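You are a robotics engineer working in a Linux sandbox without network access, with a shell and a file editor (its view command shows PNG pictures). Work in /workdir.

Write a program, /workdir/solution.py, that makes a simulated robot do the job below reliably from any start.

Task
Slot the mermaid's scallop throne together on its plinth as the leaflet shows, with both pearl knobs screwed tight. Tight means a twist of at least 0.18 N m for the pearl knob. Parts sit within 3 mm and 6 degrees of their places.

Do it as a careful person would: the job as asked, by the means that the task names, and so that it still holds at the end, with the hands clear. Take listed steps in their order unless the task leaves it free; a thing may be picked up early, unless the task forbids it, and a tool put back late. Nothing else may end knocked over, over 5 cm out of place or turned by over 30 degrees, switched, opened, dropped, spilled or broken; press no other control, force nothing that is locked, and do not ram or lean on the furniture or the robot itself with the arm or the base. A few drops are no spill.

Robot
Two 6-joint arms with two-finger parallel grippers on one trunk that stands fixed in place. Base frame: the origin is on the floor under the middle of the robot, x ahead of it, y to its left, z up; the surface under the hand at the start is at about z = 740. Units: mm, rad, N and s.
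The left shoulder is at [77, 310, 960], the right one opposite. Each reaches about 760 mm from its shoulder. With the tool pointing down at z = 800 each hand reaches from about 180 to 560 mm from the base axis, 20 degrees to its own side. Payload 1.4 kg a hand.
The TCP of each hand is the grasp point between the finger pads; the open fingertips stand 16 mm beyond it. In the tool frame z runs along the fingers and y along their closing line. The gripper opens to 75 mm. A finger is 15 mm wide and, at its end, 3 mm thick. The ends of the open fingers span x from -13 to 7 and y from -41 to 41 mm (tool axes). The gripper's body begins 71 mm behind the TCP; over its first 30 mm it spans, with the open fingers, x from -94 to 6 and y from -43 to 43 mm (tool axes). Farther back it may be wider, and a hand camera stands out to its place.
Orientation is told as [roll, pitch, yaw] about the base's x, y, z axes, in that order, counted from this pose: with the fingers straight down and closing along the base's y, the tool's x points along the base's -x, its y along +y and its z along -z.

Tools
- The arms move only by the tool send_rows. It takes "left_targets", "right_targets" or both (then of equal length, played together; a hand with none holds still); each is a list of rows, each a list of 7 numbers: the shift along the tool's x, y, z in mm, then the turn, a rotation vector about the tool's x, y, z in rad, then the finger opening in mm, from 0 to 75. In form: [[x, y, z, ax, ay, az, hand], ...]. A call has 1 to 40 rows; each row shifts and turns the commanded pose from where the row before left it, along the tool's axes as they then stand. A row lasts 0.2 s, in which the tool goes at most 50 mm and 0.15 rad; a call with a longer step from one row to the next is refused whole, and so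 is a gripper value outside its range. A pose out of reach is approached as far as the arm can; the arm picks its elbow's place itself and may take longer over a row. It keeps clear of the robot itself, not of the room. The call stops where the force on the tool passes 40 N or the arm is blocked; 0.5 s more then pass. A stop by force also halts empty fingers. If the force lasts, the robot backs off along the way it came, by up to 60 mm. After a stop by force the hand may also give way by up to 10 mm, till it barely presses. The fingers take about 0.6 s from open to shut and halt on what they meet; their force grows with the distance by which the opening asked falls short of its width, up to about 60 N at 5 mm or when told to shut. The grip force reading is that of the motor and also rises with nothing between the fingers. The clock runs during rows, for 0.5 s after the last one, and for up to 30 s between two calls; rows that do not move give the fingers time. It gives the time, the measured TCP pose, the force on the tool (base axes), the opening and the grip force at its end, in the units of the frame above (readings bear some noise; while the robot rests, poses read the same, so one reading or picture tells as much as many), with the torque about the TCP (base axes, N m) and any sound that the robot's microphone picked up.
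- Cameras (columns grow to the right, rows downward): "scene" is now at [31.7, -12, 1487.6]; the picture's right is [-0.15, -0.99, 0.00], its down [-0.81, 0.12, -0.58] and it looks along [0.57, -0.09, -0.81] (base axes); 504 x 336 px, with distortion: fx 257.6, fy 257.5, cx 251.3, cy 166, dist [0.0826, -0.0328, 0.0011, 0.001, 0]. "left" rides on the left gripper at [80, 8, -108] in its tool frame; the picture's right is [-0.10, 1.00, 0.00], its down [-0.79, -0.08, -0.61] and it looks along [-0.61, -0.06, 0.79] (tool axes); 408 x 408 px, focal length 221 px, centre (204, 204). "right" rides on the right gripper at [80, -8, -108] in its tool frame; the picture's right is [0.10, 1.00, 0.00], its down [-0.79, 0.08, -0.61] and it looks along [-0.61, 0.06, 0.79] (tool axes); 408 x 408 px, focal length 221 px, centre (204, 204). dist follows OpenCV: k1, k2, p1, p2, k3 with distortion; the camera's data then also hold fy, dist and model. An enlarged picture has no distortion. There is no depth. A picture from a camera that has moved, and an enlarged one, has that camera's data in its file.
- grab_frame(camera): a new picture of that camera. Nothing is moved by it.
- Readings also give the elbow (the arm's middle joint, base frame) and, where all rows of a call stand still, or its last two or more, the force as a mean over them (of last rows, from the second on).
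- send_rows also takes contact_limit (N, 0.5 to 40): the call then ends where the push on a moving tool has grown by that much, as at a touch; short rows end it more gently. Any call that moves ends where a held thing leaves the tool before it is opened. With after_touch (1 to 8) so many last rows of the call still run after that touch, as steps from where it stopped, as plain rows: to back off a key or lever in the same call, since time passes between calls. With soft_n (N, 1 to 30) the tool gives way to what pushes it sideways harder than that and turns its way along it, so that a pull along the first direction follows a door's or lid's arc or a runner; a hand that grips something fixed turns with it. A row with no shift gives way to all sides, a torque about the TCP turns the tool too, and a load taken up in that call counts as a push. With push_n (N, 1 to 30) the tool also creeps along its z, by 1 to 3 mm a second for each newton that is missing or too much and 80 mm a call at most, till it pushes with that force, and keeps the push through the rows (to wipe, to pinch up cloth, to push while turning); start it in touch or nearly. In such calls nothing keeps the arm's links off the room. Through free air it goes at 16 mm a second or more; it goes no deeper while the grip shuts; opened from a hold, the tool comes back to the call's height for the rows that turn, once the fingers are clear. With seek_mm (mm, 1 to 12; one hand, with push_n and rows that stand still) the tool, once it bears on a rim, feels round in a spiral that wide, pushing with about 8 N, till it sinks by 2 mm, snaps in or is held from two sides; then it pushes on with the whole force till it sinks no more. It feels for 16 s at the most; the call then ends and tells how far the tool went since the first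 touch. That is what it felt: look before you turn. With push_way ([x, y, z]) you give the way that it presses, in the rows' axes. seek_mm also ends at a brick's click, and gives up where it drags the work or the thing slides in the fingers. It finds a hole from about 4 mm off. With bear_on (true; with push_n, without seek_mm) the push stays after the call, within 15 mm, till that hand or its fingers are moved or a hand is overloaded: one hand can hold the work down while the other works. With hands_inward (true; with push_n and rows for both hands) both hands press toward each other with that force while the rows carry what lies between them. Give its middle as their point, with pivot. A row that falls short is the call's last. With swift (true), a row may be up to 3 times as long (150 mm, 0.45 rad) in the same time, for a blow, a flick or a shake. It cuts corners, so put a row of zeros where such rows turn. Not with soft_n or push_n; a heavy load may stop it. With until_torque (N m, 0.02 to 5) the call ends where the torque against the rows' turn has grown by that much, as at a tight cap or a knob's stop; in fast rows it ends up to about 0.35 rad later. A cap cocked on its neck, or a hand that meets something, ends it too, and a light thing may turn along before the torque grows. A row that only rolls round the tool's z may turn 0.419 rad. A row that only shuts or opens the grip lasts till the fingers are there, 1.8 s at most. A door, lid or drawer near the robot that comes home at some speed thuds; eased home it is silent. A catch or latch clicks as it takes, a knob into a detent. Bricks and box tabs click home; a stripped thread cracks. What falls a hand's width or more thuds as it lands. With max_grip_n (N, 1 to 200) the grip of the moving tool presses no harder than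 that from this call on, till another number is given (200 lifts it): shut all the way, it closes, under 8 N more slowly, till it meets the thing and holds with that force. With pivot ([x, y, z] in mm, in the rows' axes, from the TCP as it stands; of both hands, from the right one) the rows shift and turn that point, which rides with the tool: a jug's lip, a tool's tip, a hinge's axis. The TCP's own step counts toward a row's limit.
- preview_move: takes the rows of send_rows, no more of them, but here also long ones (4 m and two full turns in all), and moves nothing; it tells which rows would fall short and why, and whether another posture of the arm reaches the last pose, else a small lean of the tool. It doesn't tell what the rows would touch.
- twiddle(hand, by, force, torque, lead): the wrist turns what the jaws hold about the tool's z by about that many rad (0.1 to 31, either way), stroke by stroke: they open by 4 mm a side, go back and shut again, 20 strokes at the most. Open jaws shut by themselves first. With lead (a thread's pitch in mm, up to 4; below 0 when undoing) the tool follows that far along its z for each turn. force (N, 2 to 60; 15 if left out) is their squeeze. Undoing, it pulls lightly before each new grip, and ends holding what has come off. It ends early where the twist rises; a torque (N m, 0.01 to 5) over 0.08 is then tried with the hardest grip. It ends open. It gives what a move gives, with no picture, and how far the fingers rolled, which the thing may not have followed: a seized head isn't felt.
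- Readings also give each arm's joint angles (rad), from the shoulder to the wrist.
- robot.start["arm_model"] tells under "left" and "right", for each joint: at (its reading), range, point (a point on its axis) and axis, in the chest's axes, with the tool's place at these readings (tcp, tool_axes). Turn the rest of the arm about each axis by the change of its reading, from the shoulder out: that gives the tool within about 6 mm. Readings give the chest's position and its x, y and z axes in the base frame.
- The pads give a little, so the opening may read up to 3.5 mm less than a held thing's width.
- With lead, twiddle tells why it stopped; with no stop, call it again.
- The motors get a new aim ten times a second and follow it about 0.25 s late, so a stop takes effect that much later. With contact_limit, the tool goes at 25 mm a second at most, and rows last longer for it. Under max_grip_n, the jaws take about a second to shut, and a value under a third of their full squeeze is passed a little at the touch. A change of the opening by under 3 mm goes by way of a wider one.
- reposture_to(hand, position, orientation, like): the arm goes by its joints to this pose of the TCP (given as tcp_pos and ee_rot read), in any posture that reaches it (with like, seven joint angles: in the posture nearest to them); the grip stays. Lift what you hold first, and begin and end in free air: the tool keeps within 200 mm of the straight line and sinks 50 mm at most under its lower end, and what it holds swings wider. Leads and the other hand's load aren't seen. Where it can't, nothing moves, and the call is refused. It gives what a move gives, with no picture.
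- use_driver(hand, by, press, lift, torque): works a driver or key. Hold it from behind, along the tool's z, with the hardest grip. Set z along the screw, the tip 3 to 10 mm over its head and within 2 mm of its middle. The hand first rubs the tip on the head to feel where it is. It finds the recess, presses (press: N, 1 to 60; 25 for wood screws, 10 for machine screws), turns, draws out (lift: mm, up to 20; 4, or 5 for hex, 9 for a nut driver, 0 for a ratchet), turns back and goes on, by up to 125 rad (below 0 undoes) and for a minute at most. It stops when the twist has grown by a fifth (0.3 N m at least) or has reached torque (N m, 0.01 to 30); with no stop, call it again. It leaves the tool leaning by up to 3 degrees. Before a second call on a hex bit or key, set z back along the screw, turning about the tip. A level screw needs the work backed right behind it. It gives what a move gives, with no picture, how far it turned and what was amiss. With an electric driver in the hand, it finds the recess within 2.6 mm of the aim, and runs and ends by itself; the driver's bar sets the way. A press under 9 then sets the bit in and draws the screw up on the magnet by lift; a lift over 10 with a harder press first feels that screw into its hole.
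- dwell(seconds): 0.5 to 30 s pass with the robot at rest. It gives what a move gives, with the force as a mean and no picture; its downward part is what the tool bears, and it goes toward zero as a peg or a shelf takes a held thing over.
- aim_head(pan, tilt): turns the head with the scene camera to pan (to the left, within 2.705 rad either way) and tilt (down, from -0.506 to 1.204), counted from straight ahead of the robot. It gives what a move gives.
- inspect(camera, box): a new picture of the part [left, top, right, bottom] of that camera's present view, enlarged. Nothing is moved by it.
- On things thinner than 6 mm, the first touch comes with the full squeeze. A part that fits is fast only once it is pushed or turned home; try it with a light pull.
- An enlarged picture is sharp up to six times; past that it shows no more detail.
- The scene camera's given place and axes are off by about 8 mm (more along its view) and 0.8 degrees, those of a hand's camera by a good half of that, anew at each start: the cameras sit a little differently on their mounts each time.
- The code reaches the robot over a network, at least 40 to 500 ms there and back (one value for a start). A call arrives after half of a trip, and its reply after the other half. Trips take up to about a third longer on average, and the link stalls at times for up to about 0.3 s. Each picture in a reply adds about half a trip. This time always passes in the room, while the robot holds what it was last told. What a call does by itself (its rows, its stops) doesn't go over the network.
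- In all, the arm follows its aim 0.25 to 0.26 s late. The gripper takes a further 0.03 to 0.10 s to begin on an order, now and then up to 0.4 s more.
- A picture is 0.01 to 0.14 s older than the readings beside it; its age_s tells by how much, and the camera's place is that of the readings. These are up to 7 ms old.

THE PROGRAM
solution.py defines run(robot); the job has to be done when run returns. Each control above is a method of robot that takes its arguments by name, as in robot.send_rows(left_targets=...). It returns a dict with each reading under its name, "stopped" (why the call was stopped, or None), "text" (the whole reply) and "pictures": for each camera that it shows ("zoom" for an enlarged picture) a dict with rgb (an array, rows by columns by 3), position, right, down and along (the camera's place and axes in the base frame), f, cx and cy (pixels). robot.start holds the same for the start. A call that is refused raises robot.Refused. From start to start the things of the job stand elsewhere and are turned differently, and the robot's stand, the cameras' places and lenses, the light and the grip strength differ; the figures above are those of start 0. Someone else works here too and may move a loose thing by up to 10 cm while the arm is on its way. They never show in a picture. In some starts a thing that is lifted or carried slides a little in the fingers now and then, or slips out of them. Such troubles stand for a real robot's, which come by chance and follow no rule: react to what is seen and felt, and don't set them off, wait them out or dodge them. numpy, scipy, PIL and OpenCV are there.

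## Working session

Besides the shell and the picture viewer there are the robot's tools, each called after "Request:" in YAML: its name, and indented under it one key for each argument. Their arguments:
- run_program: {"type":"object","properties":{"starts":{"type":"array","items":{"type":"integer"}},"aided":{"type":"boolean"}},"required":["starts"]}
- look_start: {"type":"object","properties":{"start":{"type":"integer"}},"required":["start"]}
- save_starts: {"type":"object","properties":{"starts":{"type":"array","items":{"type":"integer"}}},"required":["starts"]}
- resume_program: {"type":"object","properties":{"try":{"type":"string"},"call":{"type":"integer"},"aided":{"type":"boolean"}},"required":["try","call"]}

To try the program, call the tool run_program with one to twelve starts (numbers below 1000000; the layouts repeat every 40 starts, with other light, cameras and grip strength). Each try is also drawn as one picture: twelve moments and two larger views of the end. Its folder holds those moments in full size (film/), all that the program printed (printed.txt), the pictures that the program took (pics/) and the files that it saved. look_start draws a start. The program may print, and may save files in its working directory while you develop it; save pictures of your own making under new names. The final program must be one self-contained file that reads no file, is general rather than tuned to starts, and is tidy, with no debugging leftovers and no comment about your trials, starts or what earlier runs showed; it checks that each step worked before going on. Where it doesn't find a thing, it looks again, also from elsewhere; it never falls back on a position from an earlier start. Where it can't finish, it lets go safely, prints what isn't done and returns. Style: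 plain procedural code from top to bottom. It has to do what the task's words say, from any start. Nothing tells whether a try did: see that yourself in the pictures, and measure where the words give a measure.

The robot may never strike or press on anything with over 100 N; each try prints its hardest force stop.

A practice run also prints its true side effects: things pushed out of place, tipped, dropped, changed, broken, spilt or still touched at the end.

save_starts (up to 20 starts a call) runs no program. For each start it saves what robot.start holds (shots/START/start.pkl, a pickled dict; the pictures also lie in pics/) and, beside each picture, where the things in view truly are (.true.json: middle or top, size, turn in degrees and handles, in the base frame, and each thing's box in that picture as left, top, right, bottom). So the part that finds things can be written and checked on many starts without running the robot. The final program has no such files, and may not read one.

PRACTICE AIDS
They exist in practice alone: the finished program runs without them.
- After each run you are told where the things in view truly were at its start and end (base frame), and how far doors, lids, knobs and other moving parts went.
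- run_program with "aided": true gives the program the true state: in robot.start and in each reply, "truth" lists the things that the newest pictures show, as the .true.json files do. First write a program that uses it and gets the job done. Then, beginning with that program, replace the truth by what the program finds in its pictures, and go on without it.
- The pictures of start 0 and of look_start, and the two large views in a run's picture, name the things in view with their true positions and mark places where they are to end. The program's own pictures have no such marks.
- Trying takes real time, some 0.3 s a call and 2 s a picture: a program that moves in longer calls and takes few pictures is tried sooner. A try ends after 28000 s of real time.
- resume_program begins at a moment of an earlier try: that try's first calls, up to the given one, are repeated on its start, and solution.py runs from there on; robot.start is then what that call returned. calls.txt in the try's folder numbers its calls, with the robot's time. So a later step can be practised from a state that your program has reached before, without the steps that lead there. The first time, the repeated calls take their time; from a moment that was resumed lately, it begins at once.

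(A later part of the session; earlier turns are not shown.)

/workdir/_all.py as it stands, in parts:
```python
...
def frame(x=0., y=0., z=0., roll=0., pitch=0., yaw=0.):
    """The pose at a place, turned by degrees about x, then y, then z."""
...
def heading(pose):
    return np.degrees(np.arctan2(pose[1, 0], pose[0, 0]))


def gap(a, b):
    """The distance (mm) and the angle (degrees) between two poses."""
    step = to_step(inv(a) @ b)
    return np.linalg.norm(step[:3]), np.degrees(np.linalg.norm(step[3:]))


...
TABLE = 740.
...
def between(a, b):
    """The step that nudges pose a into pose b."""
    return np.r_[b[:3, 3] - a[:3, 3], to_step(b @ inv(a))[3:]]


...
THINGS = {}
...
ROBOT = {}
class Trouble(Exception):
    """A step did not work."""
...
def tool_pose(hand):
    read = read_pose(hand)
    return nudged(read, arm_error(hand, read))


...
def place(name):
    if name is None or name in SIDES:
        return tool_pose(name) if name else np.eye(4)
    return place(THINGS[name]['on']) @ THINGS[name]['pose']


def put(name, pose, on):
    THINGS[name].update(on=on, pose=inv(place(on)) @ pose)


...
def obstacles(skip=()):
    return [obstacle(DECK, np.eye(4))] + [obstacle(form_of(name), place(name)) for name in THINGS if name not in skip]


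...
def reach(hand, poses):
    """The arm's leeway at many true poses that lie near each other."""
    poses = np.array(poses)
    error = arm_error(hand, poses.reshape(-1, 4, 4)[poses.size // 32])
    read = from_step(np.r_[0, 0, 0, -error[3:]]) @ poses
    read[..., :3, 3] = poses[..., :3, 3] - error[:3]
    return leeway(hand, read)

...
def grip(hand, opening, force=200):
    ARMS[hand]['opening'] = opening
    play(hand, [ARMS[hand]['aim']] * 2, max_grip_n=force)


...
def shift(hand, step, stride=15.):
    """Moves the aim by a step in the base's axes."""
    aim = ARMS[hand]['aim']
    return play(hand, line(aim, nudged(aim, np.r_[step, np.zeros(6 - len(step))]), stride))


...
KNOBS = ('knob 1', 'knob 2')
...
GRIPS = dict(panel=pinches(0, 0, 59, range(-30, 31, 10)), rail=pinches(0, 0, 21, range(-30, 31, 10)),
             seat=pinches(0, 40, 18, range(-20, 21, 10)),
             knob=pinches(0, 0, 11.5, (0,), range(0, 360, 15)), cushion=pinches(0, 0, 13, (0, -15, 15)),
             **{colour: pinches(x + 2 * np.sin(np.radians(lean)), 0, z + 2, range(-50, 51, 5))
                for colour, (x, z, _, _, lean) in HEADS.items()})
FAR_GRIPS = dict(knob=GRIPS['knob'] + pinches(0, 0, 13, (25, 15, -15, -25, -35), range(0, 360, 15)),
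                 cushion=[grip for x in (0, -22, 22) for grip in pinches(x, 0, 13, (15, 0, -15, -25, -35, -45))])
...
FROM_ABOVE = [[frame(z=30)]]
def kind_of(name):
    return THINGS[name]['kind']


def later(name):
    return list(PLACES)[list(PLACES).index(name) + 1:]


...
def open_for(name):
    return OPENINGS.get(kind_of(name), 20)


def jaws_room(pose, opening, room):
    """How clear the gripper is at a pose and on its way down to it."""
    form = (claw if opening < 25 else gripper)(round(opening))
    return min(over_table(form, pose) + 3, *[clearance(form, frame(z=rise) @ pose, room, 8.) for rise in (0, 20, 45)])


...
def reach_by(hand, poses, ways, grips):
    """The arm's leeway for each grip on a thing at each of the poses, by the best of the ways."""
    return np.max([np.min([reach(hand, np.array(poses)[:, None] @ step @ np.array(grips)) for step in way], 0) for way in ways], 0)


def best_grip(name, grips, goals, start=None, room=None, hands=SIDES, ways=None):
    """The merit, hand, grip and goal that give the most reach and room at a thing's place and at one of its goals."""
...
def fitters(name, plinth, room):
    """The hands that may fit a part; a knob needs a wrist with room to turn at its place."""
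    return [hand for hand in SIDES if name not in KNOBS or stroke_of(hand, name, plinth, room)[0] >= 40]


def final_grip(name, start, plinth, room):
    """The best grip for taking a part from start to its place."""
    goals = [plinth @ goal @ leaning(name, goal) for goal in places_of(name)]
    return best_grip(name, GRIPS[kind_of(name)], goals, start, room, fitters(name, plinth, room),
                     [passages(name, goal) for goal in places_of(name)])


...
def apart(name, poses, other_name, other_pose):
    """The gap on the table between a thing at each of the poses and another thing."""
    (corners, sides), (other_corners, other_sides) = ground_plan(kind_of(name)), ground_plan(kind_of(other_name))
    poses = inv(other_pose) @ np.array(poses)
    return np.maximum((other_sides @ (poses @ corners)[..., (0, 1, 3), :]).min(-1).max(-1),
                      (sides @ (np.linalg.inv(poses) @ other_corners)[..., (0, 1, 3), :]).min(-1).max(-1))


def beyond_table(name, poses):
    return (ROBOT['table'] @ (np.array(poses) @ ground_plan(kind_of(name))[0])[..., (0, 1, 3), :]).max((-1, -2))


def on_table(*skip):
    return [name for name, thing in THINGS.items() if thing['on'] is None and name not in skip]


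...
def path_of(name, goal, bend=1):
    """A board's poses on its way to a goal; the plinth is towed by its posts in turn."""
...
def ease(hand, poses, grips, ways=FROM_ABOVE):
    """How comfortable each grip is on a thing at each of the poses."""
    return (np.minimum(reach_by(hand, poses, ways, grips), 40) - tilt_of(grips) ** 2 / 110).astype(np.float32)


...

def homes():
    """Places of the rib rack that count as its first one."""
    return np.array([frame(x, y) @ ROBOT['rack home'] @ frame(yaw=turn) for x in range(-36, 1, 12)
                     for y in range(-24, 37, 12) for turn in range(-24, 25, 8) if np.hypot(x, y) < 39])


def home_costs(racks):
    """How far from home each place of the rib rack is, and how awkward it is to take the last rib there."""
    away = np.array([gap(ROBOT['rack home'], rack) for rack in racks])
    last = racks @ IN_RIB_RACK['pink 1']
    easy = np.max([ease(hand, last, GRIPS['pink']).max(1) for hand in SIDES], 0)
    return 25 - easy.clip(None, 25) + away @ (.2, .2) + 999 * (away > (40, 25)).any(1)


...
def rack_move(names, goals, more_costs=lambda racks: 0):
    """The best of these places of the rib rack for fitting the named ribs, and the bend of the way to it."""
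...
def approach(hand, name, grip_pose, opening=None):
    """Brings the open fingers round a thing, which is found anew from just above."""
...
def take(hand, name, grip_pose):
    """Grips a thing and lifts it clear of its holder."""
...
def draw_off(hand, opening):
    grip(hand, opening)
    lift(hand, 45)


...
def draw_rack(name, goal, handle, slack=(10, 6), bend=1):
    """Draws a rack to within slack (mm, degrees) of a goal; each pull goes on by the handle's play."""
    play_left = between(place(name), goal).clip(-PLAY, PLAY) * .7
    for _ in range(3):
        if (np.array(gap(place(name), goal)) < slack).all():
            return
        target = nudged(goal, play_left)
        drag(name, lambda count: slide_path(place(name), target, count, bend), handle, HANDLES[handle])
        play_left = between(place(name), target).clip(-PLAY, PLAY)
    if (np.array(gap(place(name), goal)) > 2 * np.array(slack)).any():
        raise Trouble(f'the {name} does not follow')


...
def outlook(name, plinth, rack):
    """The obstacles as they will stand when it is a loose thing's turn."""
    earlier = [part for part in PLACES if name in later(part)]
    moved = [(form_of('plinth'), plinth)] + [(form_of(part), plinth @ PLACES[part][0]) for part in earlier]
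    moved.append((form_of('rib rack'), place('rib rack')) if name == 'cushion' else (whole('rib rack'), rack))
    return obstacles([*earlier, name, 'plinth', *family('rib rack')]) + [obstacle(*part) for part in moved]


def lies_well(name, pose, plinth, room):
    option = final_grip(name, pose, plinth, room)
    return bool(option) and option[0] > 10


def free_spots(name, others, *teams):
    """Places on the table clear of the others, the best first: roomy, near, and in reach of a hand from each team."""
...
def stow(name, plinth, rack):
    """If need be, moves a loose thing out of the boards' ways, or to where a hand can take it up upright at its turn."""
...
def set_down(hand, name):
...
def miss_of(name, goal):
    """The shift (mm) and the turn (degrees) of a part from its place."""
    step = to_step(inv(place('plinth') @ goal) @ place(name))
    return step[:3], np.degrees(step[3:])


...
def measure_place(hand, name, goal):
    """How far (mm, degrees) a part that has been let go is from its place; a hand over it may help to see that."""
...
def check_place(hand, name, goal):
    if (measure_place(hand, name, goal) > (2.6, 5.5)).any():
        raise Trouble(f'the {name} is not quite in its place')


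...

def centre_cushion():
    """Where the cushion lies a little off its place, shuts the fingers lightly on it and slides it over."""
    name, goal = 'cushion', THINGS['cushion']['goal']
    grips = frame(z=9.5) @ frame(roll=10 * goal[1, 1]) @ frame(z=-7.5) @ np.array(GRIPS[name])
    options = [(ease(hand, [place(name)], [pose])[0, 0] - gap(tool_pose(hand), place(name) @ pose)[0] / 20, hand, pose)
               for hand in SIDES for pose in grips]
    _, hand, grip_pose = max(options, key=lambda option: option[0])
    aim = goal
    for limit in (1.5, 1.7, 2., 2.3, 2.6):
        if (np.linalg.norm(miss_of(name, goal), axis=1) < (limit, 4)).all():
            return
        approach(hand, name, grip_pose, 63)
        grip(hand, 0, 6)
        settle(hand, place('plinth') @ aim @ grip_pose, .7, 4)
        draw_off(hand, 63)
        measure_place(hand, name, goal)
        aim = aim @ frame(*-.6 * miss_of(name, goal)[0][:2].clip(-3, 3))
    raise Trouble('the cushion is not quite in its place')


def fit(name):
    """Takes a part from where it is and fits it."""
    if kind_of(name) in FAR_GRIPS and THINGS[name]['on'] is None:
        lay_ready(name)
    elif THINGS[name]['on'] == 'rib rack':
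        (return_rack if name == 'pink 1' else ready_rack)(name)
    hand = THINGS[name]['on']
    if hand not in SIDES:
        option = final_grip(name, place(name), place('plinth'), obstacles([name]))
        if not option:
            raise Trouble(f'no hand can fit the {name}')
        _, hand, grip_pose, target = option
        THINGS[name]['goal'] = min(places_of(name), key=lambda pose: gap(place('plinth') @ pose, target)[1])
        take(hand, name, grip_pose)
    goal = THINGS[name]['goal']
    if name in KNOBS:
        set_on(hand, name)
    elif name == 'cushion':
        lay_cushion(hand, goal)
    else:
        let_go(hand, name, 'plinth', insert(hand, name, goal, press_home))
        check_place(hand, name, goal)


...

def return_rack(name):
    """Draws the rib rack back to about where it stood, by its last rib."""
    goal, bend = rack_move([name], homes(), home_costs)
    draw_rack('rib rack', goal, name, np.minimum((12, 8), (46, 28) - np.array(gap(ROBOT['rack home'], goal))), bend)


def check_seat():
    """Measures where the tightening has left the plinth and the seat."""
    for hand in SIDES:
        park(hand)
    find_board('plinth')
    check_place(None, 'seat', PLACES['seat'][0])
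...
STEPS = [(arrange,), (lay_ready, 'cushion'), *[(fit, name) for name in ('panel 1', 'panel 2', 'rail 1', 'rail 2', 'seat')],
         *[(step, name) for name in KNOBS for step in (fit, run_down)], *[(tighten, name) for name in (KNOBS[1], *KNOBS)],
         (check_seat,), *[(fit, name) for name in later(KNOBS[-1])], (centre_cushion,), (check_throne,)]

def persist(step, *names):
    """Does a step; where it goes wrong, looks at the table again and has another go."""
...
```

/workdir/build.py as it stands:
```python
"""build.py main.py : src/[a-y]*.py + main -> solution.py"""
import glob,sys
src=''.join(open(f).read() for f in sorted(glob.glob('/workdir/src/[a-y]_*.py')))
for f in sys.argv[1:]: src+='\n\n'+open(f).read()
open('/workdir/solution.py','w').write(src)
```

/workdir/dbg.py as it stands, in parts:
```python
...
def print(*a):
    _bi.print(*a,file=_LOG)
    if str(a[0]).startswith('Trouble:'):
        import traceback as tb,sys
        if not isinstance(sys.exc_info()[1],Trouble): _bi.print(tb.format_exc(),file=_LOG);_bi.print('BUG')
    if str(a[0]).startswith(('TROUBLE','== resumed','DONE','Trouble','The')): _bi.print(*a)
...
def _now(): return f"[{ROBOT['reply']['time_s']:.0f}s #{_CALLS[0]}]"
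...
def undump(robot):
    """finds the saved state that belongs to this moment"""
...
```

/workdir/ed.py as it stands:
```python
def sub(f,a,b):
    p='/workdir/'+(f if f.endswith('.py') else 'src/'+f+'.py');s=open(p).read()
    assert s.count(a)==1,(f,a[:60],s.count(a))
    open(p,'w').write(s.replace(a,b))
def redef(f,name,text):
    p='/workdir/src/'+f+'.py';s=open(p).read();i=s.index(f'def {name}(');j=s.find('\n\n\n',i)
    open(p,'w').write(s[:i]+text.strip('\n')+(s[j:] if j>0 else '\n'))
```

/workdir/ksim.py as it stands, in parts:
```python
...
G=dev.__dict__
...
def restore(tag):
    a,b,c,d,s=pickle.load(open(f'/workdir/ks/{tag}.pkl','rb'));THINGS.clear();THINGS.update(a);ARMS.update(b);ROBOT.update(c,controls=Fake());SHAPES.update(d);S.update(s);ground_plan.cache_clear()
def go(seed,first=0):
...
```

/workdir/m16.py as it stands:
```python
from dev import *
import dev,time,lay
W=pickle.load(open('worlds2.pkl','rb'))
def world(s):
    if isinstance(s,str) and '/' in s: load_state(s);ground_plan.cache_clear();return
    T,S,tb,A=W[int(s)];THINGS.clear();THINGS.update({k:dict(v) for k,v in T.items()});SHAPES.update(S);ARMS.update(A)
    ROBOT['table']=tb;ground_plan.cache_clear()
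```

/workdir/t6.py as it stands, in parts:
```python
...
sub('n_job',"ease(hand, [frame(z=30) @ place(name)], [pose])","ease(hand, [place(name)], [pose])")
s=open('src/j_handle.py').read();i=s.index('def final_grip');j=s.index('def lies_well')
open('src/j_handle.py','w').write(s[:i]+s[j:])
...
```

```bash
cd /workdir && cat ksim.py | head -150; cat t29.py
```

```text
"""kinematic simulator: real planning and routes, stubbed vision and contact. usage: ksim.py seed..."""
from m16 import *
import dev,sys,time,traceback,copy
G=dev.__dict__
S={}
def true_of(hand,read):
    j=solve(hand,read)[0];return nudged(read,jacobian(hand,j)@S['off'][hand]+S['shift'])
def reply(text='',stopped=None):
    r=dict(time_s=S['t'],text=text,stopped=stopped)
    for h in SIDES:
        M=S['read'][h];r[h+'_tcp_pos']=M[:3,3];r[h+'_ee_rot']=Rotation.from_matrix((M@inv(DOWN))[:3,:3]).as_euler('xyz');r[h+'_gripper_width']=S['w'][h]
    return r
def note(*a): S['notes'].append(f"[{S['step']}] "+' '.join(str(x) for x in a))
class Fake:
    def send_rows(s,left_targets=None,right_targets=None,**k):
        h='left' if left_targets else 'right';rows=left_targets or right_targets
        S['read'][h]=S.get('cmd',{}).get(h,S['read'][h])
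        if S['travel']: room=obstacles(family(h));form=load(h);worst=(99,)
        for row in rows:
            assert np.linalg.norm(row[:3])<=50*(3 if k.get('swift') else 1) and np.linalg.norm(row[3:6])<=(.45 if k.get('swift') else .15 if np.linalg.norm(row[3:5])>1e-3 else .419),('row',row)
            M=S['read'][h]@from_step(np.array(row[:6]));S['t']+=.2
            if leeway(h,M)<0:
                note('short',sys._getframe(3).f_code.co_name,h,round(float(leeway(h,M))),S['subject'])
                if leeway(h,M)<-3: return reply('out of reach')
            S['read'][h]=M;S['w'][h]=max(row[6],thickness(S['subject'])-1) if row[6]==0 else row[6]
            if S['travel']:
                T=true_of(h,M);c=min(clearance(form,T,room,10.),over_table(form,T))
                L=links(h,solve(h,M)[0]+S['off'][h])
                l=min(clearance(f,p,room[1:],10.) for f,p in zip(LIMBS,L[1:]))
                if min(c,l)<worst[0]: worst=min(c,l),'limb' if l<c else 'hand',T,L
        if S['travel'] and worst[0]<1:
            what=[n for n in THINGS if n not in family(h) and (clearance(form,worst[2],[obstacle(form_of(n),place(n))],10.) if worst[1]=='hand' else min(clearance(f,p,[obstacle(form_of(n),place(n))],10.) for f,p in zip(LIMBS,worst[3][1:])))<1]
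            note('near',h,worst[1],round(worst[0],1),what)
        S['t']+=.7
        return reply()
def wrap_(name,f):
    old=G[name];G[name]=lambda *a,**k:f(old,*a,**k)
def _travel(old,h,p):
    S['travel']=True
    try: old(h,p)
    finally: S['travel']=False
wrap_('travel',_travel)
def _sight(h,names,pts): learn_error(h,true_of(h,read_pose(h)));return None,.2
def _approach(old,h,n,*a,**k):
    S['subject']=n
    if S['rng'].random()<S['push'] and kind_of(n) in FAR_GRIPS and THINGS[n]['on'] is None:
        for _ in range(50):
            a_=S['rng'].uniform(0,6.28);p=frame(*S['rng'].uniform(30,100)*np.array([np.cos(a_),np.sin(a_)]))@place(n)@frame(yaw=S['rng'].uniform(-30,30))
            if beyond_table(n,p)<-10 and p[0,3]>200 and min(apart(n,p,o,place(o)) for o in on_table(n))>10:
                put(n,p,None);S['push']/=3;raise Trouble(f'(pushed {n} to {p[:2,3].round()})')
    return old(h,n,*a,**k)
wrap_('approach',_approach)
def _find_board(n):
    if S['dragged']:
        r=S['rng'];put(n,frame(*r.normal(0,4,2))@place(n)@frame(yaw=r.normal(0,5 if n=='plinth' else 2.5)),None);S['dragged']=False
        for o in on_table(n):
            if apart(n,place(n),o,place(o))<-3 and o!='wall': note('overlap',n,o,round(float(apart(n,place(n),o,place(o)))))
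def _drag(old,n,*a,**k):
    S['dragged']=True;S['drags']+=1;return old(n,*a,**k)
wrap_('drag',_drag)
def _look():
    for h in SIDES: back_off(h)
    for h in SIDES:
        for n in family(h)[1:]:
            if THINGS[n].get('spot') is not None: set_down(h,n)
def _print(*a):
    if str(a[0]).startswith('Trouble'):
        e=sys.exc_info()[1];note(*a, '' if isinstance(e,Trouble) else traceback.format_exc())
def _final(old,n,*a):
    r=old(n,*a)
    if sys._getframe(2).f_code.co_name=='fit' and r and r[0]<8: note('merit',n,round(r[0]),r[1],round(float(tilt_of(r[2]))))
    return r
wrap_('final_grip',_final)
G.update(sight=_sight,spot=lambda *a:None,remeasure=lambda *a,**k:True,in_hand=lambda *a:np.ones(1),hand_view=lambda *a:None,head_view=lambda *a:None,
         find_board=_find_board,pressing=lambda h,aim,f,p:aim,look_again=_look,print=_print)
def _twist(h,n,tool,half):
    sag=close_on(h,n,tool,-half,200);roll(h,tool,-half,half,sag,8);return True
def _thread(h,n,goal,sag):
    roll(h,frame(z=6)@place('plinth')@goal@inv(THINGS[n]['pose']),0,THINGS[n]['stroke'],sag,8,3);return True
G.update(twist_home=_twist,start_thread=_thread)
def make(seed):
    r=S['rng']=np.random.default_rng(seed)
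    world(r.integers(20));anchor=place('rib rack')[:2,3];world(seed%20)
    for k in list(SHAPES):
        if k.startswith(('wall','leaflet','clutter')) and k not in THINGS: del SHAPES[k]
    d=(anchor-place('rib rack')[:2,3]+r.normal(0,10,2))*(seed>=20)
    for n in on_table(): THINGS[n]['pose']=frame(*d)@THINGS[n]['pose']
    tb=ROBOT['table'].copy();tb[:,2]-=tb[:,:2]@d;ROBOT['table']=tb
    for n in KNOBS:
        while place(n)[0,3]<195 or min(apart(n,place(n),o,place(o)) for o in on_table(n))<5 or beyond_table(n,place(n))>-5:
            put(n,frame(r.uniform(200,480),r.uniform(-340,150),TABLE),None)
    S.update(off={h:r.normal(0,.028,6)*(.7,.7,.7,1,1,1) for h in SIDES},shift=np.r_[r.normal(0,5,3),0,0,0],t=0,notes=[],travel=False,subject='panel 1',step=0,dragged=False,drags=0,push=.3,
             read={h:parking(h) for h in SIDES},w={h:75 for h in SIDES})
    ROBOT.update({'controls':Fake(),'reply':reply(),'rack home':place('rib rack'),'empty spots':[]})
    for h,n in (('right','plinth'),('left','rib rack')):
        ARMS[h]=dict(aim=parking(h),opening=75,sightings=[]);m=place(n)[:3,3];w=outward(h,m)
        S['read'][h]=pointing(m-90*w+200*UP,np.degrees(np.arctan2(w[1],w[0])),20);ROBOT['reply']=reply();_sight(h,0,0)
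        S['read'][h]=parking(h);ROBOT['reply']=reply()
def save(tag): pickle.dump((THINGS,ARMS,{k:v for k,v in ROBOT.items() if k!='controls'},{k:v for k,v in SHAPES.items() if k.startswith(('clutter','wall','leaflet'))},S),open(f'/workdir/ks/{tag}.pkl','wb'))
def restore(tag):
    a,b,c,d,s=pickle.load(open(f'/workdir/ks/{tag}.pkl','rb'));THINGS.clear();THINGS.update(a);ARMS.update(b);ROBOT.update(c,controls=Fake());SHAPES.update(d);S.update(s);ground_plan.cache_clear()
def go(seed,first=0):
    t=time.time()
    if first: restore(f'{seed}_{first}');S['notes']=[]
    else: make(seed)
    res='OK'
    for k,st in list(enumerate(dev.STEPS))[first:]:
        S['step']=k;save(f'{seed}_{k}')
        try: persist(*st)
        except Trouble: res=f'FAILED at {k} {st[0].__name__} {st[1:]}';break
    away=gap(ROBOT['rack home'],place('rib rack'))
    if res=='OK' and (away[0]>47 or away[1]>29): res=f'RACK {np.round(away)}'
    p=place('plinth');out=[]
    for n in S['notes']:
        if n not in out: out.append(n)
    sys.stdout.write(f"== {seed} {res} plinth {p[:2,3].round()} {round(heading(p))} drags {S['drags']} sim {round(S['t'])} real {round(time.time()-t)}\n"+''.join('     '+n+'\n' for n in out));sys.stdout.flush()
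if __name__=='__main__':
    os.makedirs('/workdir/ks',exist_ok=True)
    for a in sys.argv[1:]: go(*map(int,a.split(':')))
from kv import *
def table(name,grips):
    room=obstacles([name]);st=place(name);print(name,deg6(st))
    print(' tilt',np.array([tilt_of(g) for g in grips]).round())
    print(' room',np.array([jaws_room(st@g,open_for(name),room) for g in grips]).round())
    for h in SIDES: print(' ',h[0],'near',reach_by(h,[st],FROM_ABOVE,grips)[0].round())
    for h in SIDES:
        for goal in places_of(name): print(' ',h[0],'far ',reach_by(h,[place('plinth')@goal@leaning(name,goal)],passages(name,goal),grips)[0].round())
    for g in grips[:0]: print([(n,round(clearance(gripper(open_for(name)),st@g,[obstacle(form_of(n),place(n))]))) for n in THINGS if n!=name and clearance(gripper(open_for(name)),st@g,[obstacle(form_of(n),place(n))])<5],clearance(gripper(open_for(name)),st@g,room[:1]))
if __name__=='__main__':
    restore('26_4');table('rail 1',GRIPS['rail'])
    st=place('rail 1')
    for g in GRIPS['rail']: print([(n,round(clearance(claw(20),st@g,[obstacle(form_of(n),place(n))]))) for n in THINGS if n!='rail 1' and clearance(claw(20),st@g,[obstacle(form_of(n),place(n))])<5],round(clearance(claw(20),st@g,obstacles()[:1])),end=';')
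    print()
    restore('33_22');table('cushion',FAR_GRIPS['cushion'][:12]);st=place('cushion')
    for g in FAR_GRIPS['cushion'][:6]: print([(n,round(clearance(gripper(75),st@g,[obstacle(form_of(n),place(n))]))) for n in THINGS if n!='cushion' and clearance(gripper(75),st@g,[obstacle(form_of(n),place(n))])<5],round(clearance(gripper(75),st@g,obstacles()[:1])),end=';')
```

```bash
cd /workdir && cat > e42.py <<'EOF'
from ed import *
redef('n_job','centre_cushion','''
def centre_cushion():
    """Where the cushion lies off its place, shuts the fingers lightly on it and slides it over, watching it go."""
    name, goal = 'cushion', THINGS['cushion']['goal']
    grips = frame(z=9.5) @ frame(roll=10 * goal[1, 1]) @ frame(z=-7.5) @ np.array(GRIPS[name])
    options = [(ease(hand, [place(name)], [pose])[0, 0] - gap(tool_pose(hand), place(name) @ pose)[0] / 20, hand, pose)
               for hand in SIDES for pose in grips]
    _, hand, grip_pose = max(options, key=lambda option: option[0])
    for limit in (1.8, 2., 2.2, 2.4):
        if (np.linalg.norm(miss_of(name, goal), axis=1) < (limit, 4)).all():
            return
        approach(hand, name, grip_pose, 63)
        grip(hand, 0, 6)
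        for _ in range(8):
            if (measure_place(hand, name, goal) < (1.1, 2.5)).all():
                break
            shift(hand, between(place(name), place('plinth') @ goal) * (.6, .6, 0, 0, 0, .6))
        draw_off(hand, 63)
        measure_place(hand, name, goal)
    check_place(hand, name, goal)
''')
redef('n_job','return_rack','''
def return_rack(name):
    """Draws the rib rack back to about where it stood, by its last rib."""
    for _ in range(3):
        goal, bend = rack_move([name], homes(), home_costs)
        slack = np.clip(AT_HOME - gap(ROBOT['rack home'], goal), (6, 4), (12, 8))
        draw_rack('rib rack', goal, name, slack, bend)
        if (gap(ROBOT['rack home'], place('rib rack')) < AT_HOME).all():
            return
    raise Trouble('the rib rack is not back in its place')
''')
sub('i_plan',"def homes():","""AT_HOME = np.array([46, 28])  # mm and degrees from its first place within which the rib rack has to end


def homes():""")
sub('i_plan',"999 * (away > (40, 25)).any(1)","999 * (away >= AT_HOME).any(1)")
sub('j_handle',"if (np.array(gap(place(name), goal)) > 2 * np.array(slack)).any():","if (np.array(gap(place(name), goal)) > (24, 14)).any():")
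EOF
python3 e42.py && cat > t31.py <<'EOF'
"""chance that a pushed cushion can't be taken at its turn"""
from ksim import *
class Stop(Exception): pass
def can(name):
    old=G['take']
    def t(*a): raise Stop()
    G['take']=t
    try:
        stow(name,place('plinth'),place('rib rack'))
        return 'direct' if final_grip(name,place(name),place('plinth'),obstacles([name])) else None
    except Stop: return 'stow'
    finally: G['take']=old
if __name__=='__main__':
  for seed in sys.argv[2:]:
    st=int(sys.argv[1]);restore(f'{seed}_{st}');n=dev.STEPS[st][1];p0=place(n);res=[]
    for a in range(0,360,30):
        for d in (70,100):
            p=frame(d*np.cos(np.radians(a)),d*np.sin(np.radians(a)))@p0
            if beyond_table(n,p)<-10 and min(apart(n,p,o,place(o)) for o in on_table(n))>10:
                put(n,p,None);res.append((can(n),p[:2,3].round()))
    print(seed,p0[:2,3].round(),round(heading(p0)),len(res),'stow',sum(r=='stow' for r,_ in res),'fail',[p for r,p in res if not r],flush=True)
EOF
ls ks | grep _22 | tr '\n' ' '; (timeout 500 python3 t31.py 22 0 1 2 3 4 5 6 7 8 9 > a1.txt 2>&1 &  timeout 500 python3 t31.py 22 10 11 12 13 14 15 16 17 18 19 > a2.txt 2>&1; wait); cat a1.txt a2.txt | cut -c1-300 | head -40
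```

```text
0_22.pkl 10_22.pkl 11_22.pkl 12_22.pkl 13_22.pkl 14_22.pkl 15_22.pkl 16_22.pkl 17_22.pkl 18_22.pkl 19_22.pkl 1_22.pkl 20_22.pkl 21_22.pkl 22_22.pkl 24_22.pkl 25_22.pkl 27_22.pkl 28_22.pkl 29_22.pkl 31_22.pkl 32_22.pkl 33_22.pkl 34_22.pkl 36_22.pkl 37_22.pkl 38_22.pkl 39_22.pkl 3_22.pkl 4_22.pkl 5_22.pkl 6_22.pkl 7_22.pkl 8_22.pkl 9_22.pkl 0 [ 480. -140.] -5 11 stow 0 fail [array([567., -90.])]
1 [ 280. -380.] -71 3 stow 1 fail []
Traceback (most recent call last):
  File "/workdir/t31.py", line 15, in <module>
    st=int(sys.argv[1]);restore(f'{seed}_{st}');n=dev.STEPS[st][1];p0=place(n);res=[]
                        ~~~~~~~^^^^^^^^^^^^^^^^
  File "/workdir/ksim.py", line 101, in restore
    a,b,c,d,s=pickle.load(open(f'/workdir/ks/{tag}.pkl','rb'));THINGS.clear();THINGS.update(a);ARMS.update(b);ROBOT.update(c,controls=Fake());SHAPES.update(d);S.update(s);ground_plan.cache_clear()
                          ~~~~^^^^^^^^^^^^^^^^^^^^^^^^^^^^^^^
FileNotFoundError: [Errno 2] No such file or directory: '/workdir/ks/2_22.pkl'
10 [484.  54.] -6 3 stow 1 fail [array([484., -16.]), array([484., -46.])]
11 [ 280. -360.] 94 6 stow 0 fail []
12 [520.  40.] -57 3 stow 3 fail []
13 [ 300. -380.] -99 6 stow 2 fail []
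14 [ 480. -180.] -47 14 stow 3 fail [array([ 541., -145.])]
15 [ 300. -440.] -66 2 stow 0 fail []
16 [455.  69.] -36 3 stow 1 fail []
17 [452.  94.] -6 2 stow 0 fail [array([452.,  24.]), array([452.,  -6.])]
18 [526. -54.] -5 6 stow 2 fail []
19 [ 300. -420.] -86 5 stow 1 fail []
```

```bash
cd /workdir && cat kv.py | head -30; (timeout 500 python3 t31.py 22 3 4 5 6 7 8 9 > a1.txt 2>&1; cat a1.txt | cut -c1-300 | head); python3 kv.py 0_22 10_22 14_22 17_22 9_22 12_22 | head
```

```text
from ksim import *
def plan_img(extra=(),text=''):
    im=np.full((560,1000,3),255,np.uint8);P=lambda p:(np.c_[480-np.array(p)[:,1],700-np.array(p)[:,0]]*.95).astype(np.int32)
    tb=ROBOT['table'];ys,xs=np.mgrid[:560,:1000];X=700-ys/.95;Y=480-xs/.95
    im[(X[...,None]*tb[:,0]+Y[...,None]*tb[:,1]+tb[:,2]).max(-1)>0]=215
    for n in THINGS:
        for s in form_of(n)['solids'][:2]:
            cv2.polylines(im,[cv2.convexHull(P(carry(place(n),s)))],True,(0,0,0) if THINGS[n]['on'] is None else (200,0,200))
        if THINGS[n]['on'] is None: cv2.putText(im,n,tuple(P([place(n)[:3,3]])[0].tolist()),0,.4,(0,100,0))
    for n,pose in extra: cv2.polylines(im,[cv2.convexHull(P(carry(pose,np.vstack(form_of(n)['solids']))))],True,(255,0,0))
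    cv2.putText(im,text,(3,14),0,.5,(0,0,255));return im
def verbose():
    wrap_('plan_places',lambda old:(lambda r:(print('PLAN',r[0][:2,3],heading(r[0]),r[1][:2,3],heading(r[1])),r)[1])(old()))
    def d(old,n,p,*a):
        e=p(6)[-1];s=place(n);old(n,p,*a);print('DRAG',n,s[:2,3],round(heading(s)),'to',e[:2,3],round(heading(e)),'got',place(n)[:2,3],round(heading(place(n))))
    wrap_('drag',d)
    wrap_('set_down',lambda old,h,n:(old(h,n),print('SET',h,n,place(n)[:2,3],round(heading(place(n))))))
if __name__=='__main__':
    ims=[]
    for a in sys.argv[1:]:
        restore(a);ims.append(plan_img(text=a))
    show(ims,cols=2,width=2000)
3 [ 540. -460.] -67 4 stow 0 fail [array([ 610., -460.]), array([ 640., -460.]), array([ 601., -495.]), array([ 627., -510.])]
4 [ 560. -460.] -65 3 stow 1 fail [array([ 630., -460.]), array([ 647., -510.])]
5 [ 340. -200.] -4 7 stow 1 fail []
6 [ 500. -200.] 24 7 stow 2 fail [array([ 500., -130.]), array([ 439., -235.])]
7 [ 440. -140.] -35 12 stow 0 fail [array([ 510., -140.]), array([ 501., -105.]), array([527., -90.])]
8 [ 544. -102.] -7 7 stow 4 fail []
9 [529.  75.] -40 4 stow 3 fail [array([529.,   5.])]
```

View /workdir/v/a.png

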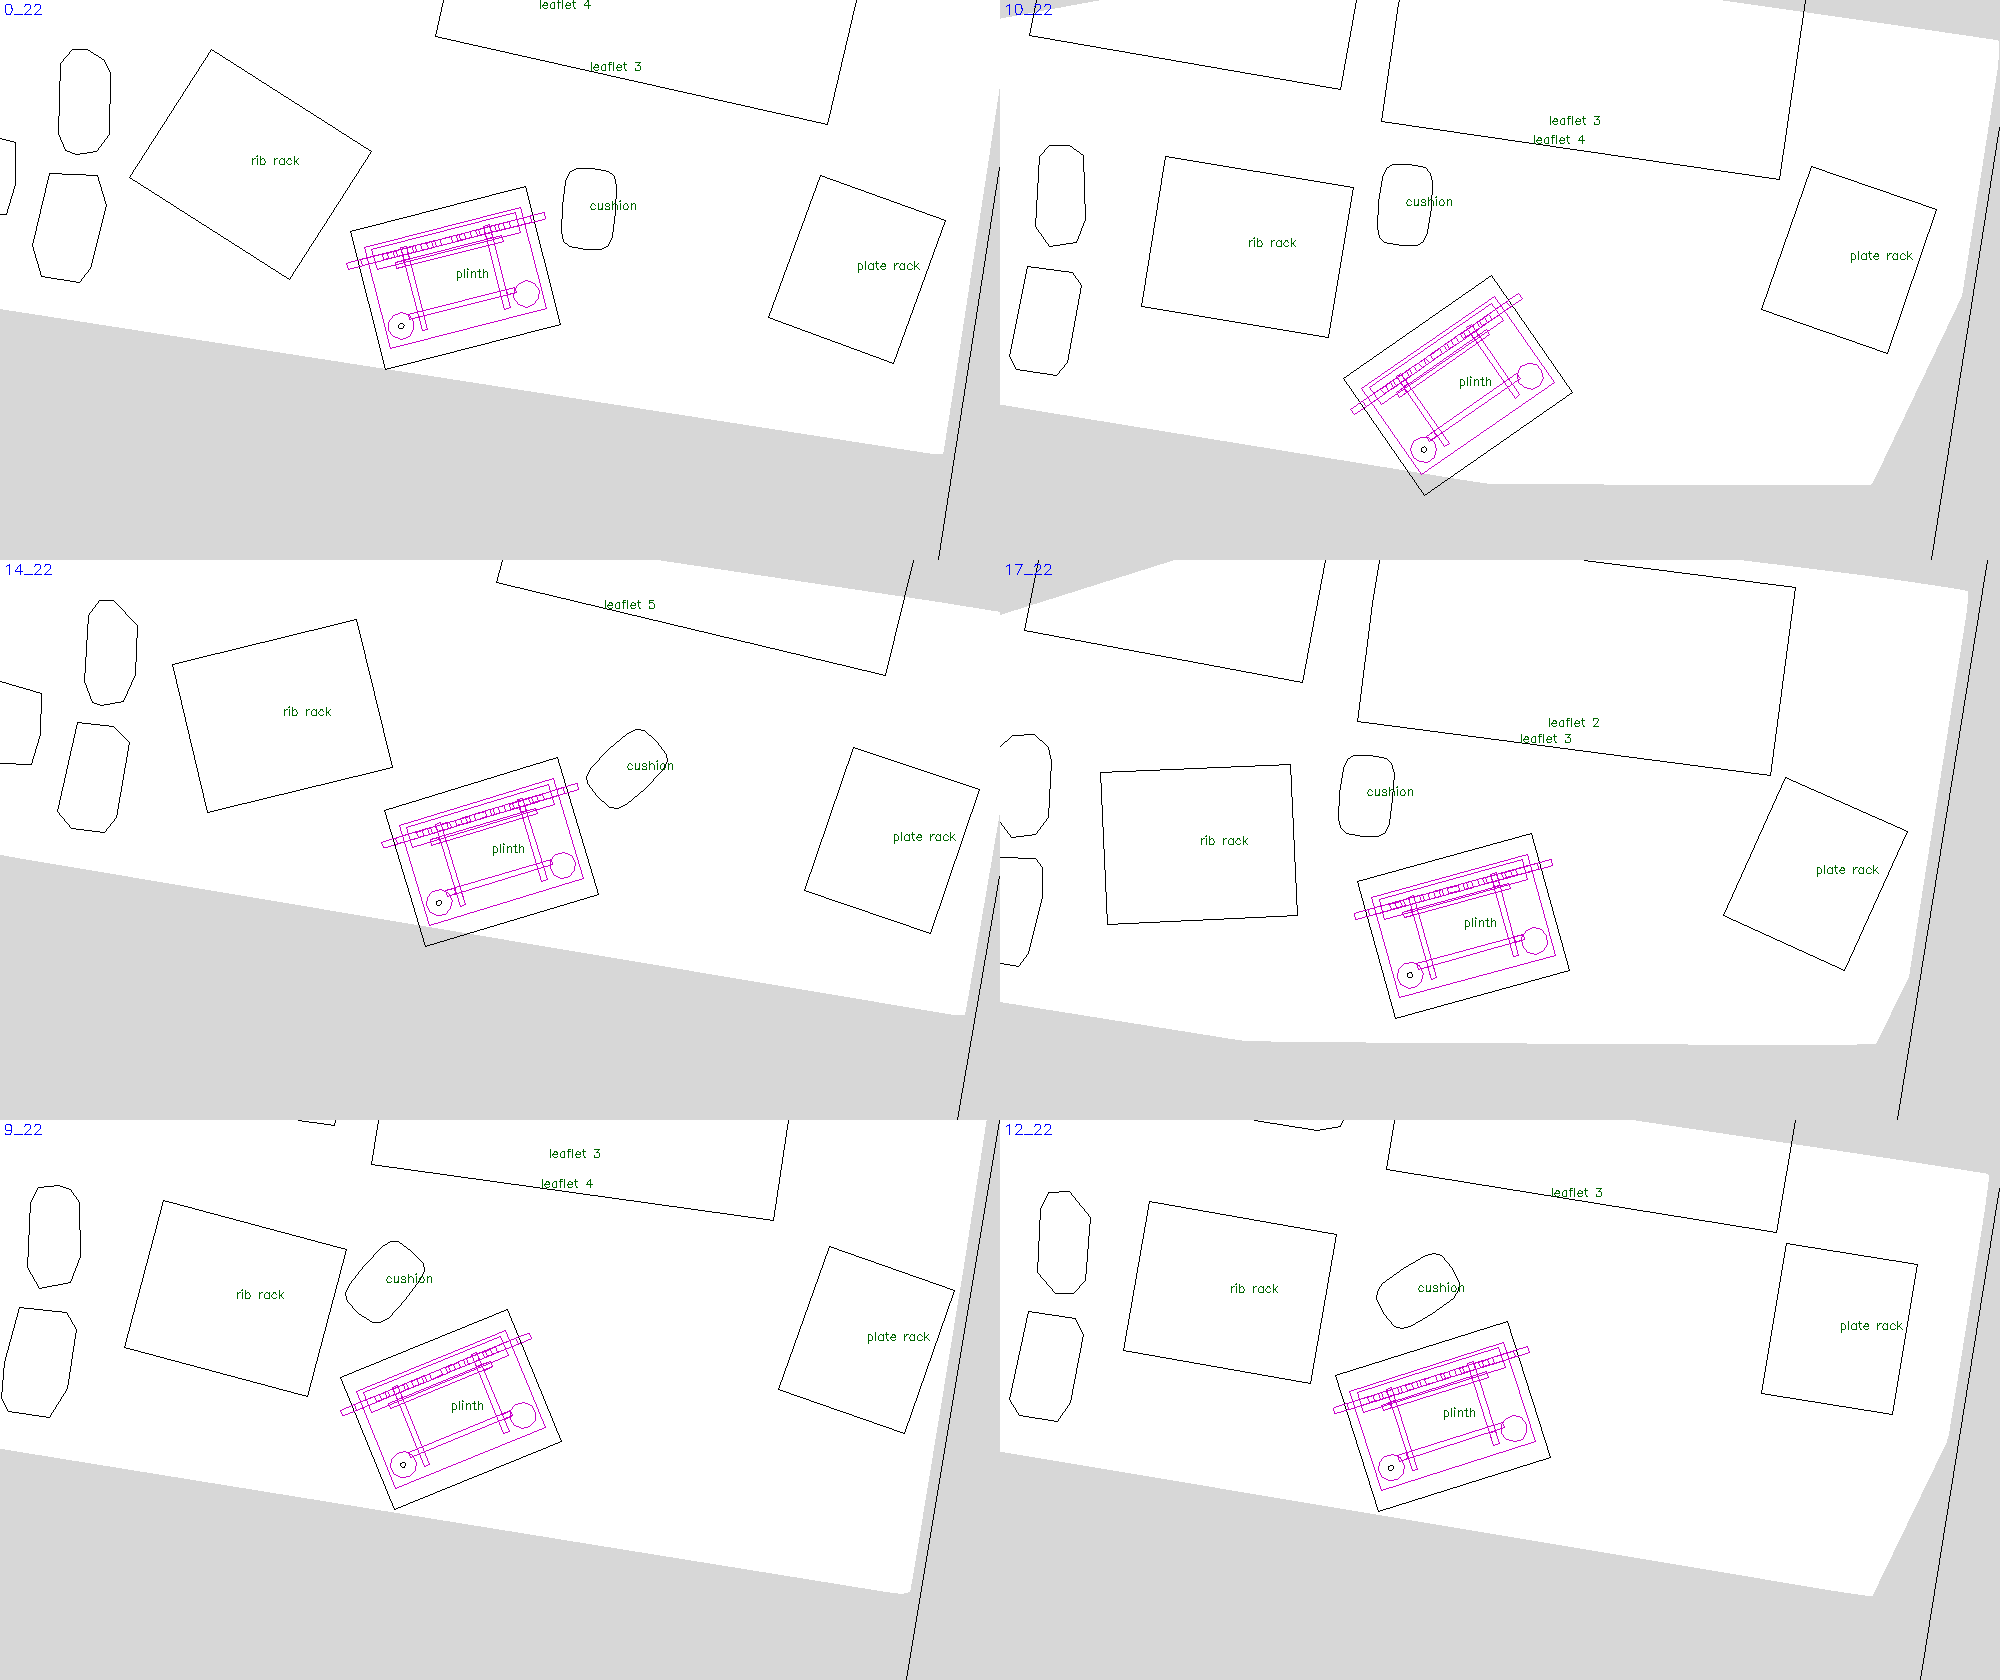

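```bash
cd /workdir && cat > t32.py <<'EOF'
from ksim import *
restore('3_22')
xs=range(620,200,-40);ys=range(300,-520,-50)
print('    ',np.array(ys))
for x in xs: print(x,np.max([reach(h,np.array([frame(x,y,TABLE) for y in ys])@GRIPS['knob'][0]) for h in SIDES],0).round().astype(int))
EOF
python3 t32.py | head -30; (timeout 280 python3 t31.py 7 0 1 3 4 5 6 7 8 9 > a1.txt 2>&1 &  timeout 280 python3 t31.py 9 10 11 12 13 14 15 16 17 18 19 > a2.txt 2>&1; wait); cat a1.txt a2.txt | cut -c1-300 | head -40
```

```text
     [ 300  250  200  150  100   50    0  -50 -100 -150 -200 -250 -300 -350 -400 -450 -500]
620 [ -68  -70  -77  -88 -102 -120 -137 -118 -103  -92  -85  -81  -82  -87  -95 -107 -123]
580 [ -28  -31  -38  -49  -65  -84 -101  -82  -66  -54  -46  -42  -43  -48  -57  -70  -87]
540 [ 12   9   1 -11 -27 -47 -66 -45 -28 -15  -7  -3  -4  -9 -19 -32 -50]
500 [ 52  49  41  27  10 -12 -31  -9   9  23  32  36  36  30  20   5 -14]
460 [80 78 74 65 46 23  3 27 46 61 71 76 76 70 59 43 22]
420 [94 92 88 83 74 58 36 61 79 85 90 92 92 90 86 80 59]
380 [106 104 101  95  87  78  68  83  92  98 102 104 105 103  99  94  86]
340 [106 109 111 106  98  89  84  95 103 109 113 115 115 114 111 105  98]
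300 [ 85  88  95 106 108  99  94 104 112 108  99  95  94  98 106 115 108]
260 [ 65  68  76  88 104 107 102 112 103  89  80  74  74  78  86  99 116]
220 [ 46  49  58  71  88 108 109 106  87  72  62  55  54  59  68  81  99]
0 [ 314. -147.] 0 8 stow 7 fail []
1 [ 280. -200.] 17 10 stow 0 fail []
3 [280. 300.] -90 3 stow 0 fail [array([280., 200.])]
4 [ 300. -200.] 27 9 stow 0 fail []
5 [ 300. -260.] 0 5 stow 0 fail []
6 [ 240. -280.] 0 8 stow 0 fail []
7 [ 260. -220.] 60 10 stow 0 fail []
8 [ 260. -400.] -90 8 stow 0 fail []
9 [ 300. -120.] 0 7 stow 0 fail []
10 [280. 280.] 30 8 stow 1 fail []
11 [ 260. -240.] 90 8 stow 0 fail []
12 [ 320. -400.] 0 12 stow 1 fail []
13 [ 300. -180.] -60 12 stow 0 fail []
14 [ 280. -360.] -52 6 stow 0 fail []
15 [ 300. -360.] -90 8 stow 0 fail []
16 [ 480. -460.] -30 10 stow 4 fail [array([ 541., -425.]), array([ 515., -521.])]
17 [240. 260.] 19 8 stow 1 fail [array([290., 347.])]
18 [300.  -0.] 30 1 stow 0 fail []
19 [ 280. -340.] 0 7 stow 0 fail []
```

```bash
cd /workdir && cat > e43.py <<'EOF'
from ed import *
redef('j_handle','stow','''
def awkward(name, poses, plinth):
    """Tells where the cushion should not wait for the ribs: behind the throne, or near the end of the arms' reach."""
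    spare = np.max([reach(hand, poses @ GRIPS['knob'][0]) for hand in SIDES], 0)
    behind = np.linalg.norm((poses - plinth @ frame(y=150))[..., :2, 3], axis=-1) < 220
    return (behind | (spare < 70)) & (name == 'cushion' and THINGS['pink 1']['on'] == 'rib rack')


def stow(name, plinth, rack):
    """If need be, moves a loose thing out of the boards' ways, or to where a hand can take it up upright at its turn."""
    start, now, then = place(name), obstacles([name]), outlook(name, plinth, rack)
    swept = [(board, pose) for board, goal in (('plinth', plinth), ('rib rack', rack))
             for pose in path_of(board, goal) if gap(place(board), goal)[0] > 1]
    in_the_way = any(apart(name, start, board, pose) < min(apart(name, start, board, place(board)) - 4, 14) for board, pose in swept)
    may_stay = not in_the_way and lies_well(name, start, plinth, then)
    if may_stay and not awkward(name, start, plinth):
        return
    grips = np.array([grip for grip in FAR_GRIPS[kind_of(name)] if jaws_room(start @ grip, open_for(name), now) > 1]).reshape(-1, 4, 4)
    movers = [hand for hand in SIDES if len(grips) and reach_by(hand, [start], FROM_ABOVE, grips).max() > 6]
    if not movers:
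        return
    others = swept + [(thing, place(thing)) for thing in on_table(name)] + [('rib rack', ROBOT['rack home'])]
    spots = free_spots(name, others, movers, fitters(name, plinth, then))
    poor, option, weighed = awkward(name, spots, plinth), None, 0
    for free in (*spots[~poor], *spots[poor & (not may_stay)]):
        goals = [free @ frame(yaw=heading(start) + turn) for turn in (0, 30, -30, 60, -60, 90, -90)]
        goals = [goal for goal in goals if beyond_table(name, goal) < -10 and min(apart(name, goal, *thing) for thing in others) > 18]
        move = best_grip(name, grips, goals, room=now, hands=movers)
        if move and lies_well(name, move[3], plinth, then):
            option = move
            break
        option, weighed = option or (in_the_way and move), weighed + bool(move)
        if weighed > 60:
            break
    if option:
        _, hand, grip_pose, THINGS[name]['spot'] = option
        take(hand, name, grip_pose)
        set_down(hand, name)
''')
sub('n_job',"(check_seat,), *[(fit, name) for name in later(KNOBS[-1])], (centre_cushion,), (check_throne,)]",
"""(check_seat,), (lay_ready, 'cushion'), *[(fit, name) for name in later(KNOBS[-1])], (centre_cushion,), (check_throne,)]""")
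EOF
python3 e43.py && mkdir -p ks_old && cp ks/*_22.pkl ks_old/ && (nohup python3 ksim.py 0 1 2 3 4 5 6 7 8 9 > k1.txt 2>&1 & nohup python3 ksim.py 10 11 12 13 14 15 16 17 18 19 > k2.txt 2>&1 &) ; cat > main5.py <<'EOF'
def run(robot):
    import traceback
    undump(robot)
    try:
        hand='right'
        for push in ((2.5,1.5),(-2,-2.5),(0,3)):
            g=THINGS['cushion']['goal'];THINGS['cushion']['goal']=g@frame(*push,yaw=3*push[0]/2.5)
            print('STEP goal moved',push);persist(centre_cushion)
        print('DONE',_now())
    except Exception as e:
        print('TROUBLE',_now(),repr(e));print(traceback.format_exc())
EOF
python3 build.py dbg.py main5.py; grep -n "^77[0-3] " runs/037_start57/calls.txt | cut -c1-150
```

```text
770:770 1371.8 s send_rows
771:771 1371.9 s inspect
772:772 1372.4 s inspect
773:773 1374.7 s send_rows
```

Request:
resume_program:
  try: "037_start57"
  call: 772

```text
start 57: the program ran to its end; ended at 1456 s after 90 calls; force stops 0; side effects: none; picture: runs/038_start57/film.png
truly, at the start (base frame, mm): throne plinth middle [367.0, -53.0, 789.0], turned -99.0 degrees; teal side panel middle [391.0, -393.0, 783.0], turned -114.0 degrees; blue cross rail middle [314.0, -359.0, 763.0], turned -114.0 degrees; teal side panel middle [430.0, -410.0, 783.0], turned -114.0 degrees; blue cross rail middle [353.0, -376.0, 763.0], turned -114.0 degrees; throne seat middle [279.0, -213.0, 751.0], turned -3.0 degrees; pink shell rib middle [439.0, 325.0, 808.0], turned -99.0 degrees; yellow shell rib middle [462.0, 202.0, 803.0], turned -99.0 degrees; yellow shell rib middle [337.0, 222.0, 803.0], turned -99.0 degrees; orange shell rib middle [394.0, 311.0, 792.0], turned -99.0 degrees; orange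 shell rib middle [477.0, 298.0, 792.0], turned -99.0 degrees; purple shell rib middle [420.0, 209.0, 780.0], turned -99.0 degrees; purple shell rib middle [353.0, 321.0, 780.0], turned -99.0 degrees; red velvet cushion middle [451.0, 89.0, 749.0], turned -7.0 degrees; pearl knob middle [236.0, 56.0, 752.0], turned 37.0 degrees; pearl knob middle [193.0, -111.0, 752.0], turned -22.0 degrees
truly, at the end (base frame, mm): throne plinth middle [330.0, -6.0, 789.0], turned -65.0 degrees; throne seat middle [330.0, -6.0, 831.0], turned -65.0 degrees; pink shell rib middle [415.0, 18.0, 757.0], turned -168.0 degrees; yellow shell rib middle [475.0, -268.0, 747.0], turned 12.0 degrees; yellow shell rib middle [351.0, 47.0, 884.0], turned 115.0 degrees; orange shell rib middle [340.0, 69.0, 873.0], turned 115.0 degrees; orange shell rib middle [425.0, -200.0, 743.0], turned 60.0 degrees; purple shell rib middle [333.0, 85.0, 860.0], turned 115.0 degrees; purple shell rib middle [472.0, -200.0, 743.0], turned 50.0 degrees; red velvet cushion middle [327.0, -8.0, 836.0], turned -65.0 degrees; pearl knob middle [270.0, 42.0, 839.0], turned -79.0 degrees; pearl knob middle [327.0, -82.0, 839.0], turned -180.0 degrees; throne leaflet middle [605.0, -126.0, 873.0], turned -98.0 degrees; rib rack middle [406.0, 255.0, 751.0], turned -99.0 degrees; panel rack middle [372.0, -384.0, 748.0], turned -114.0 degrees
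== resumed 037_start57/state_23.pkl 2.3
DONE [1456s #862]
```

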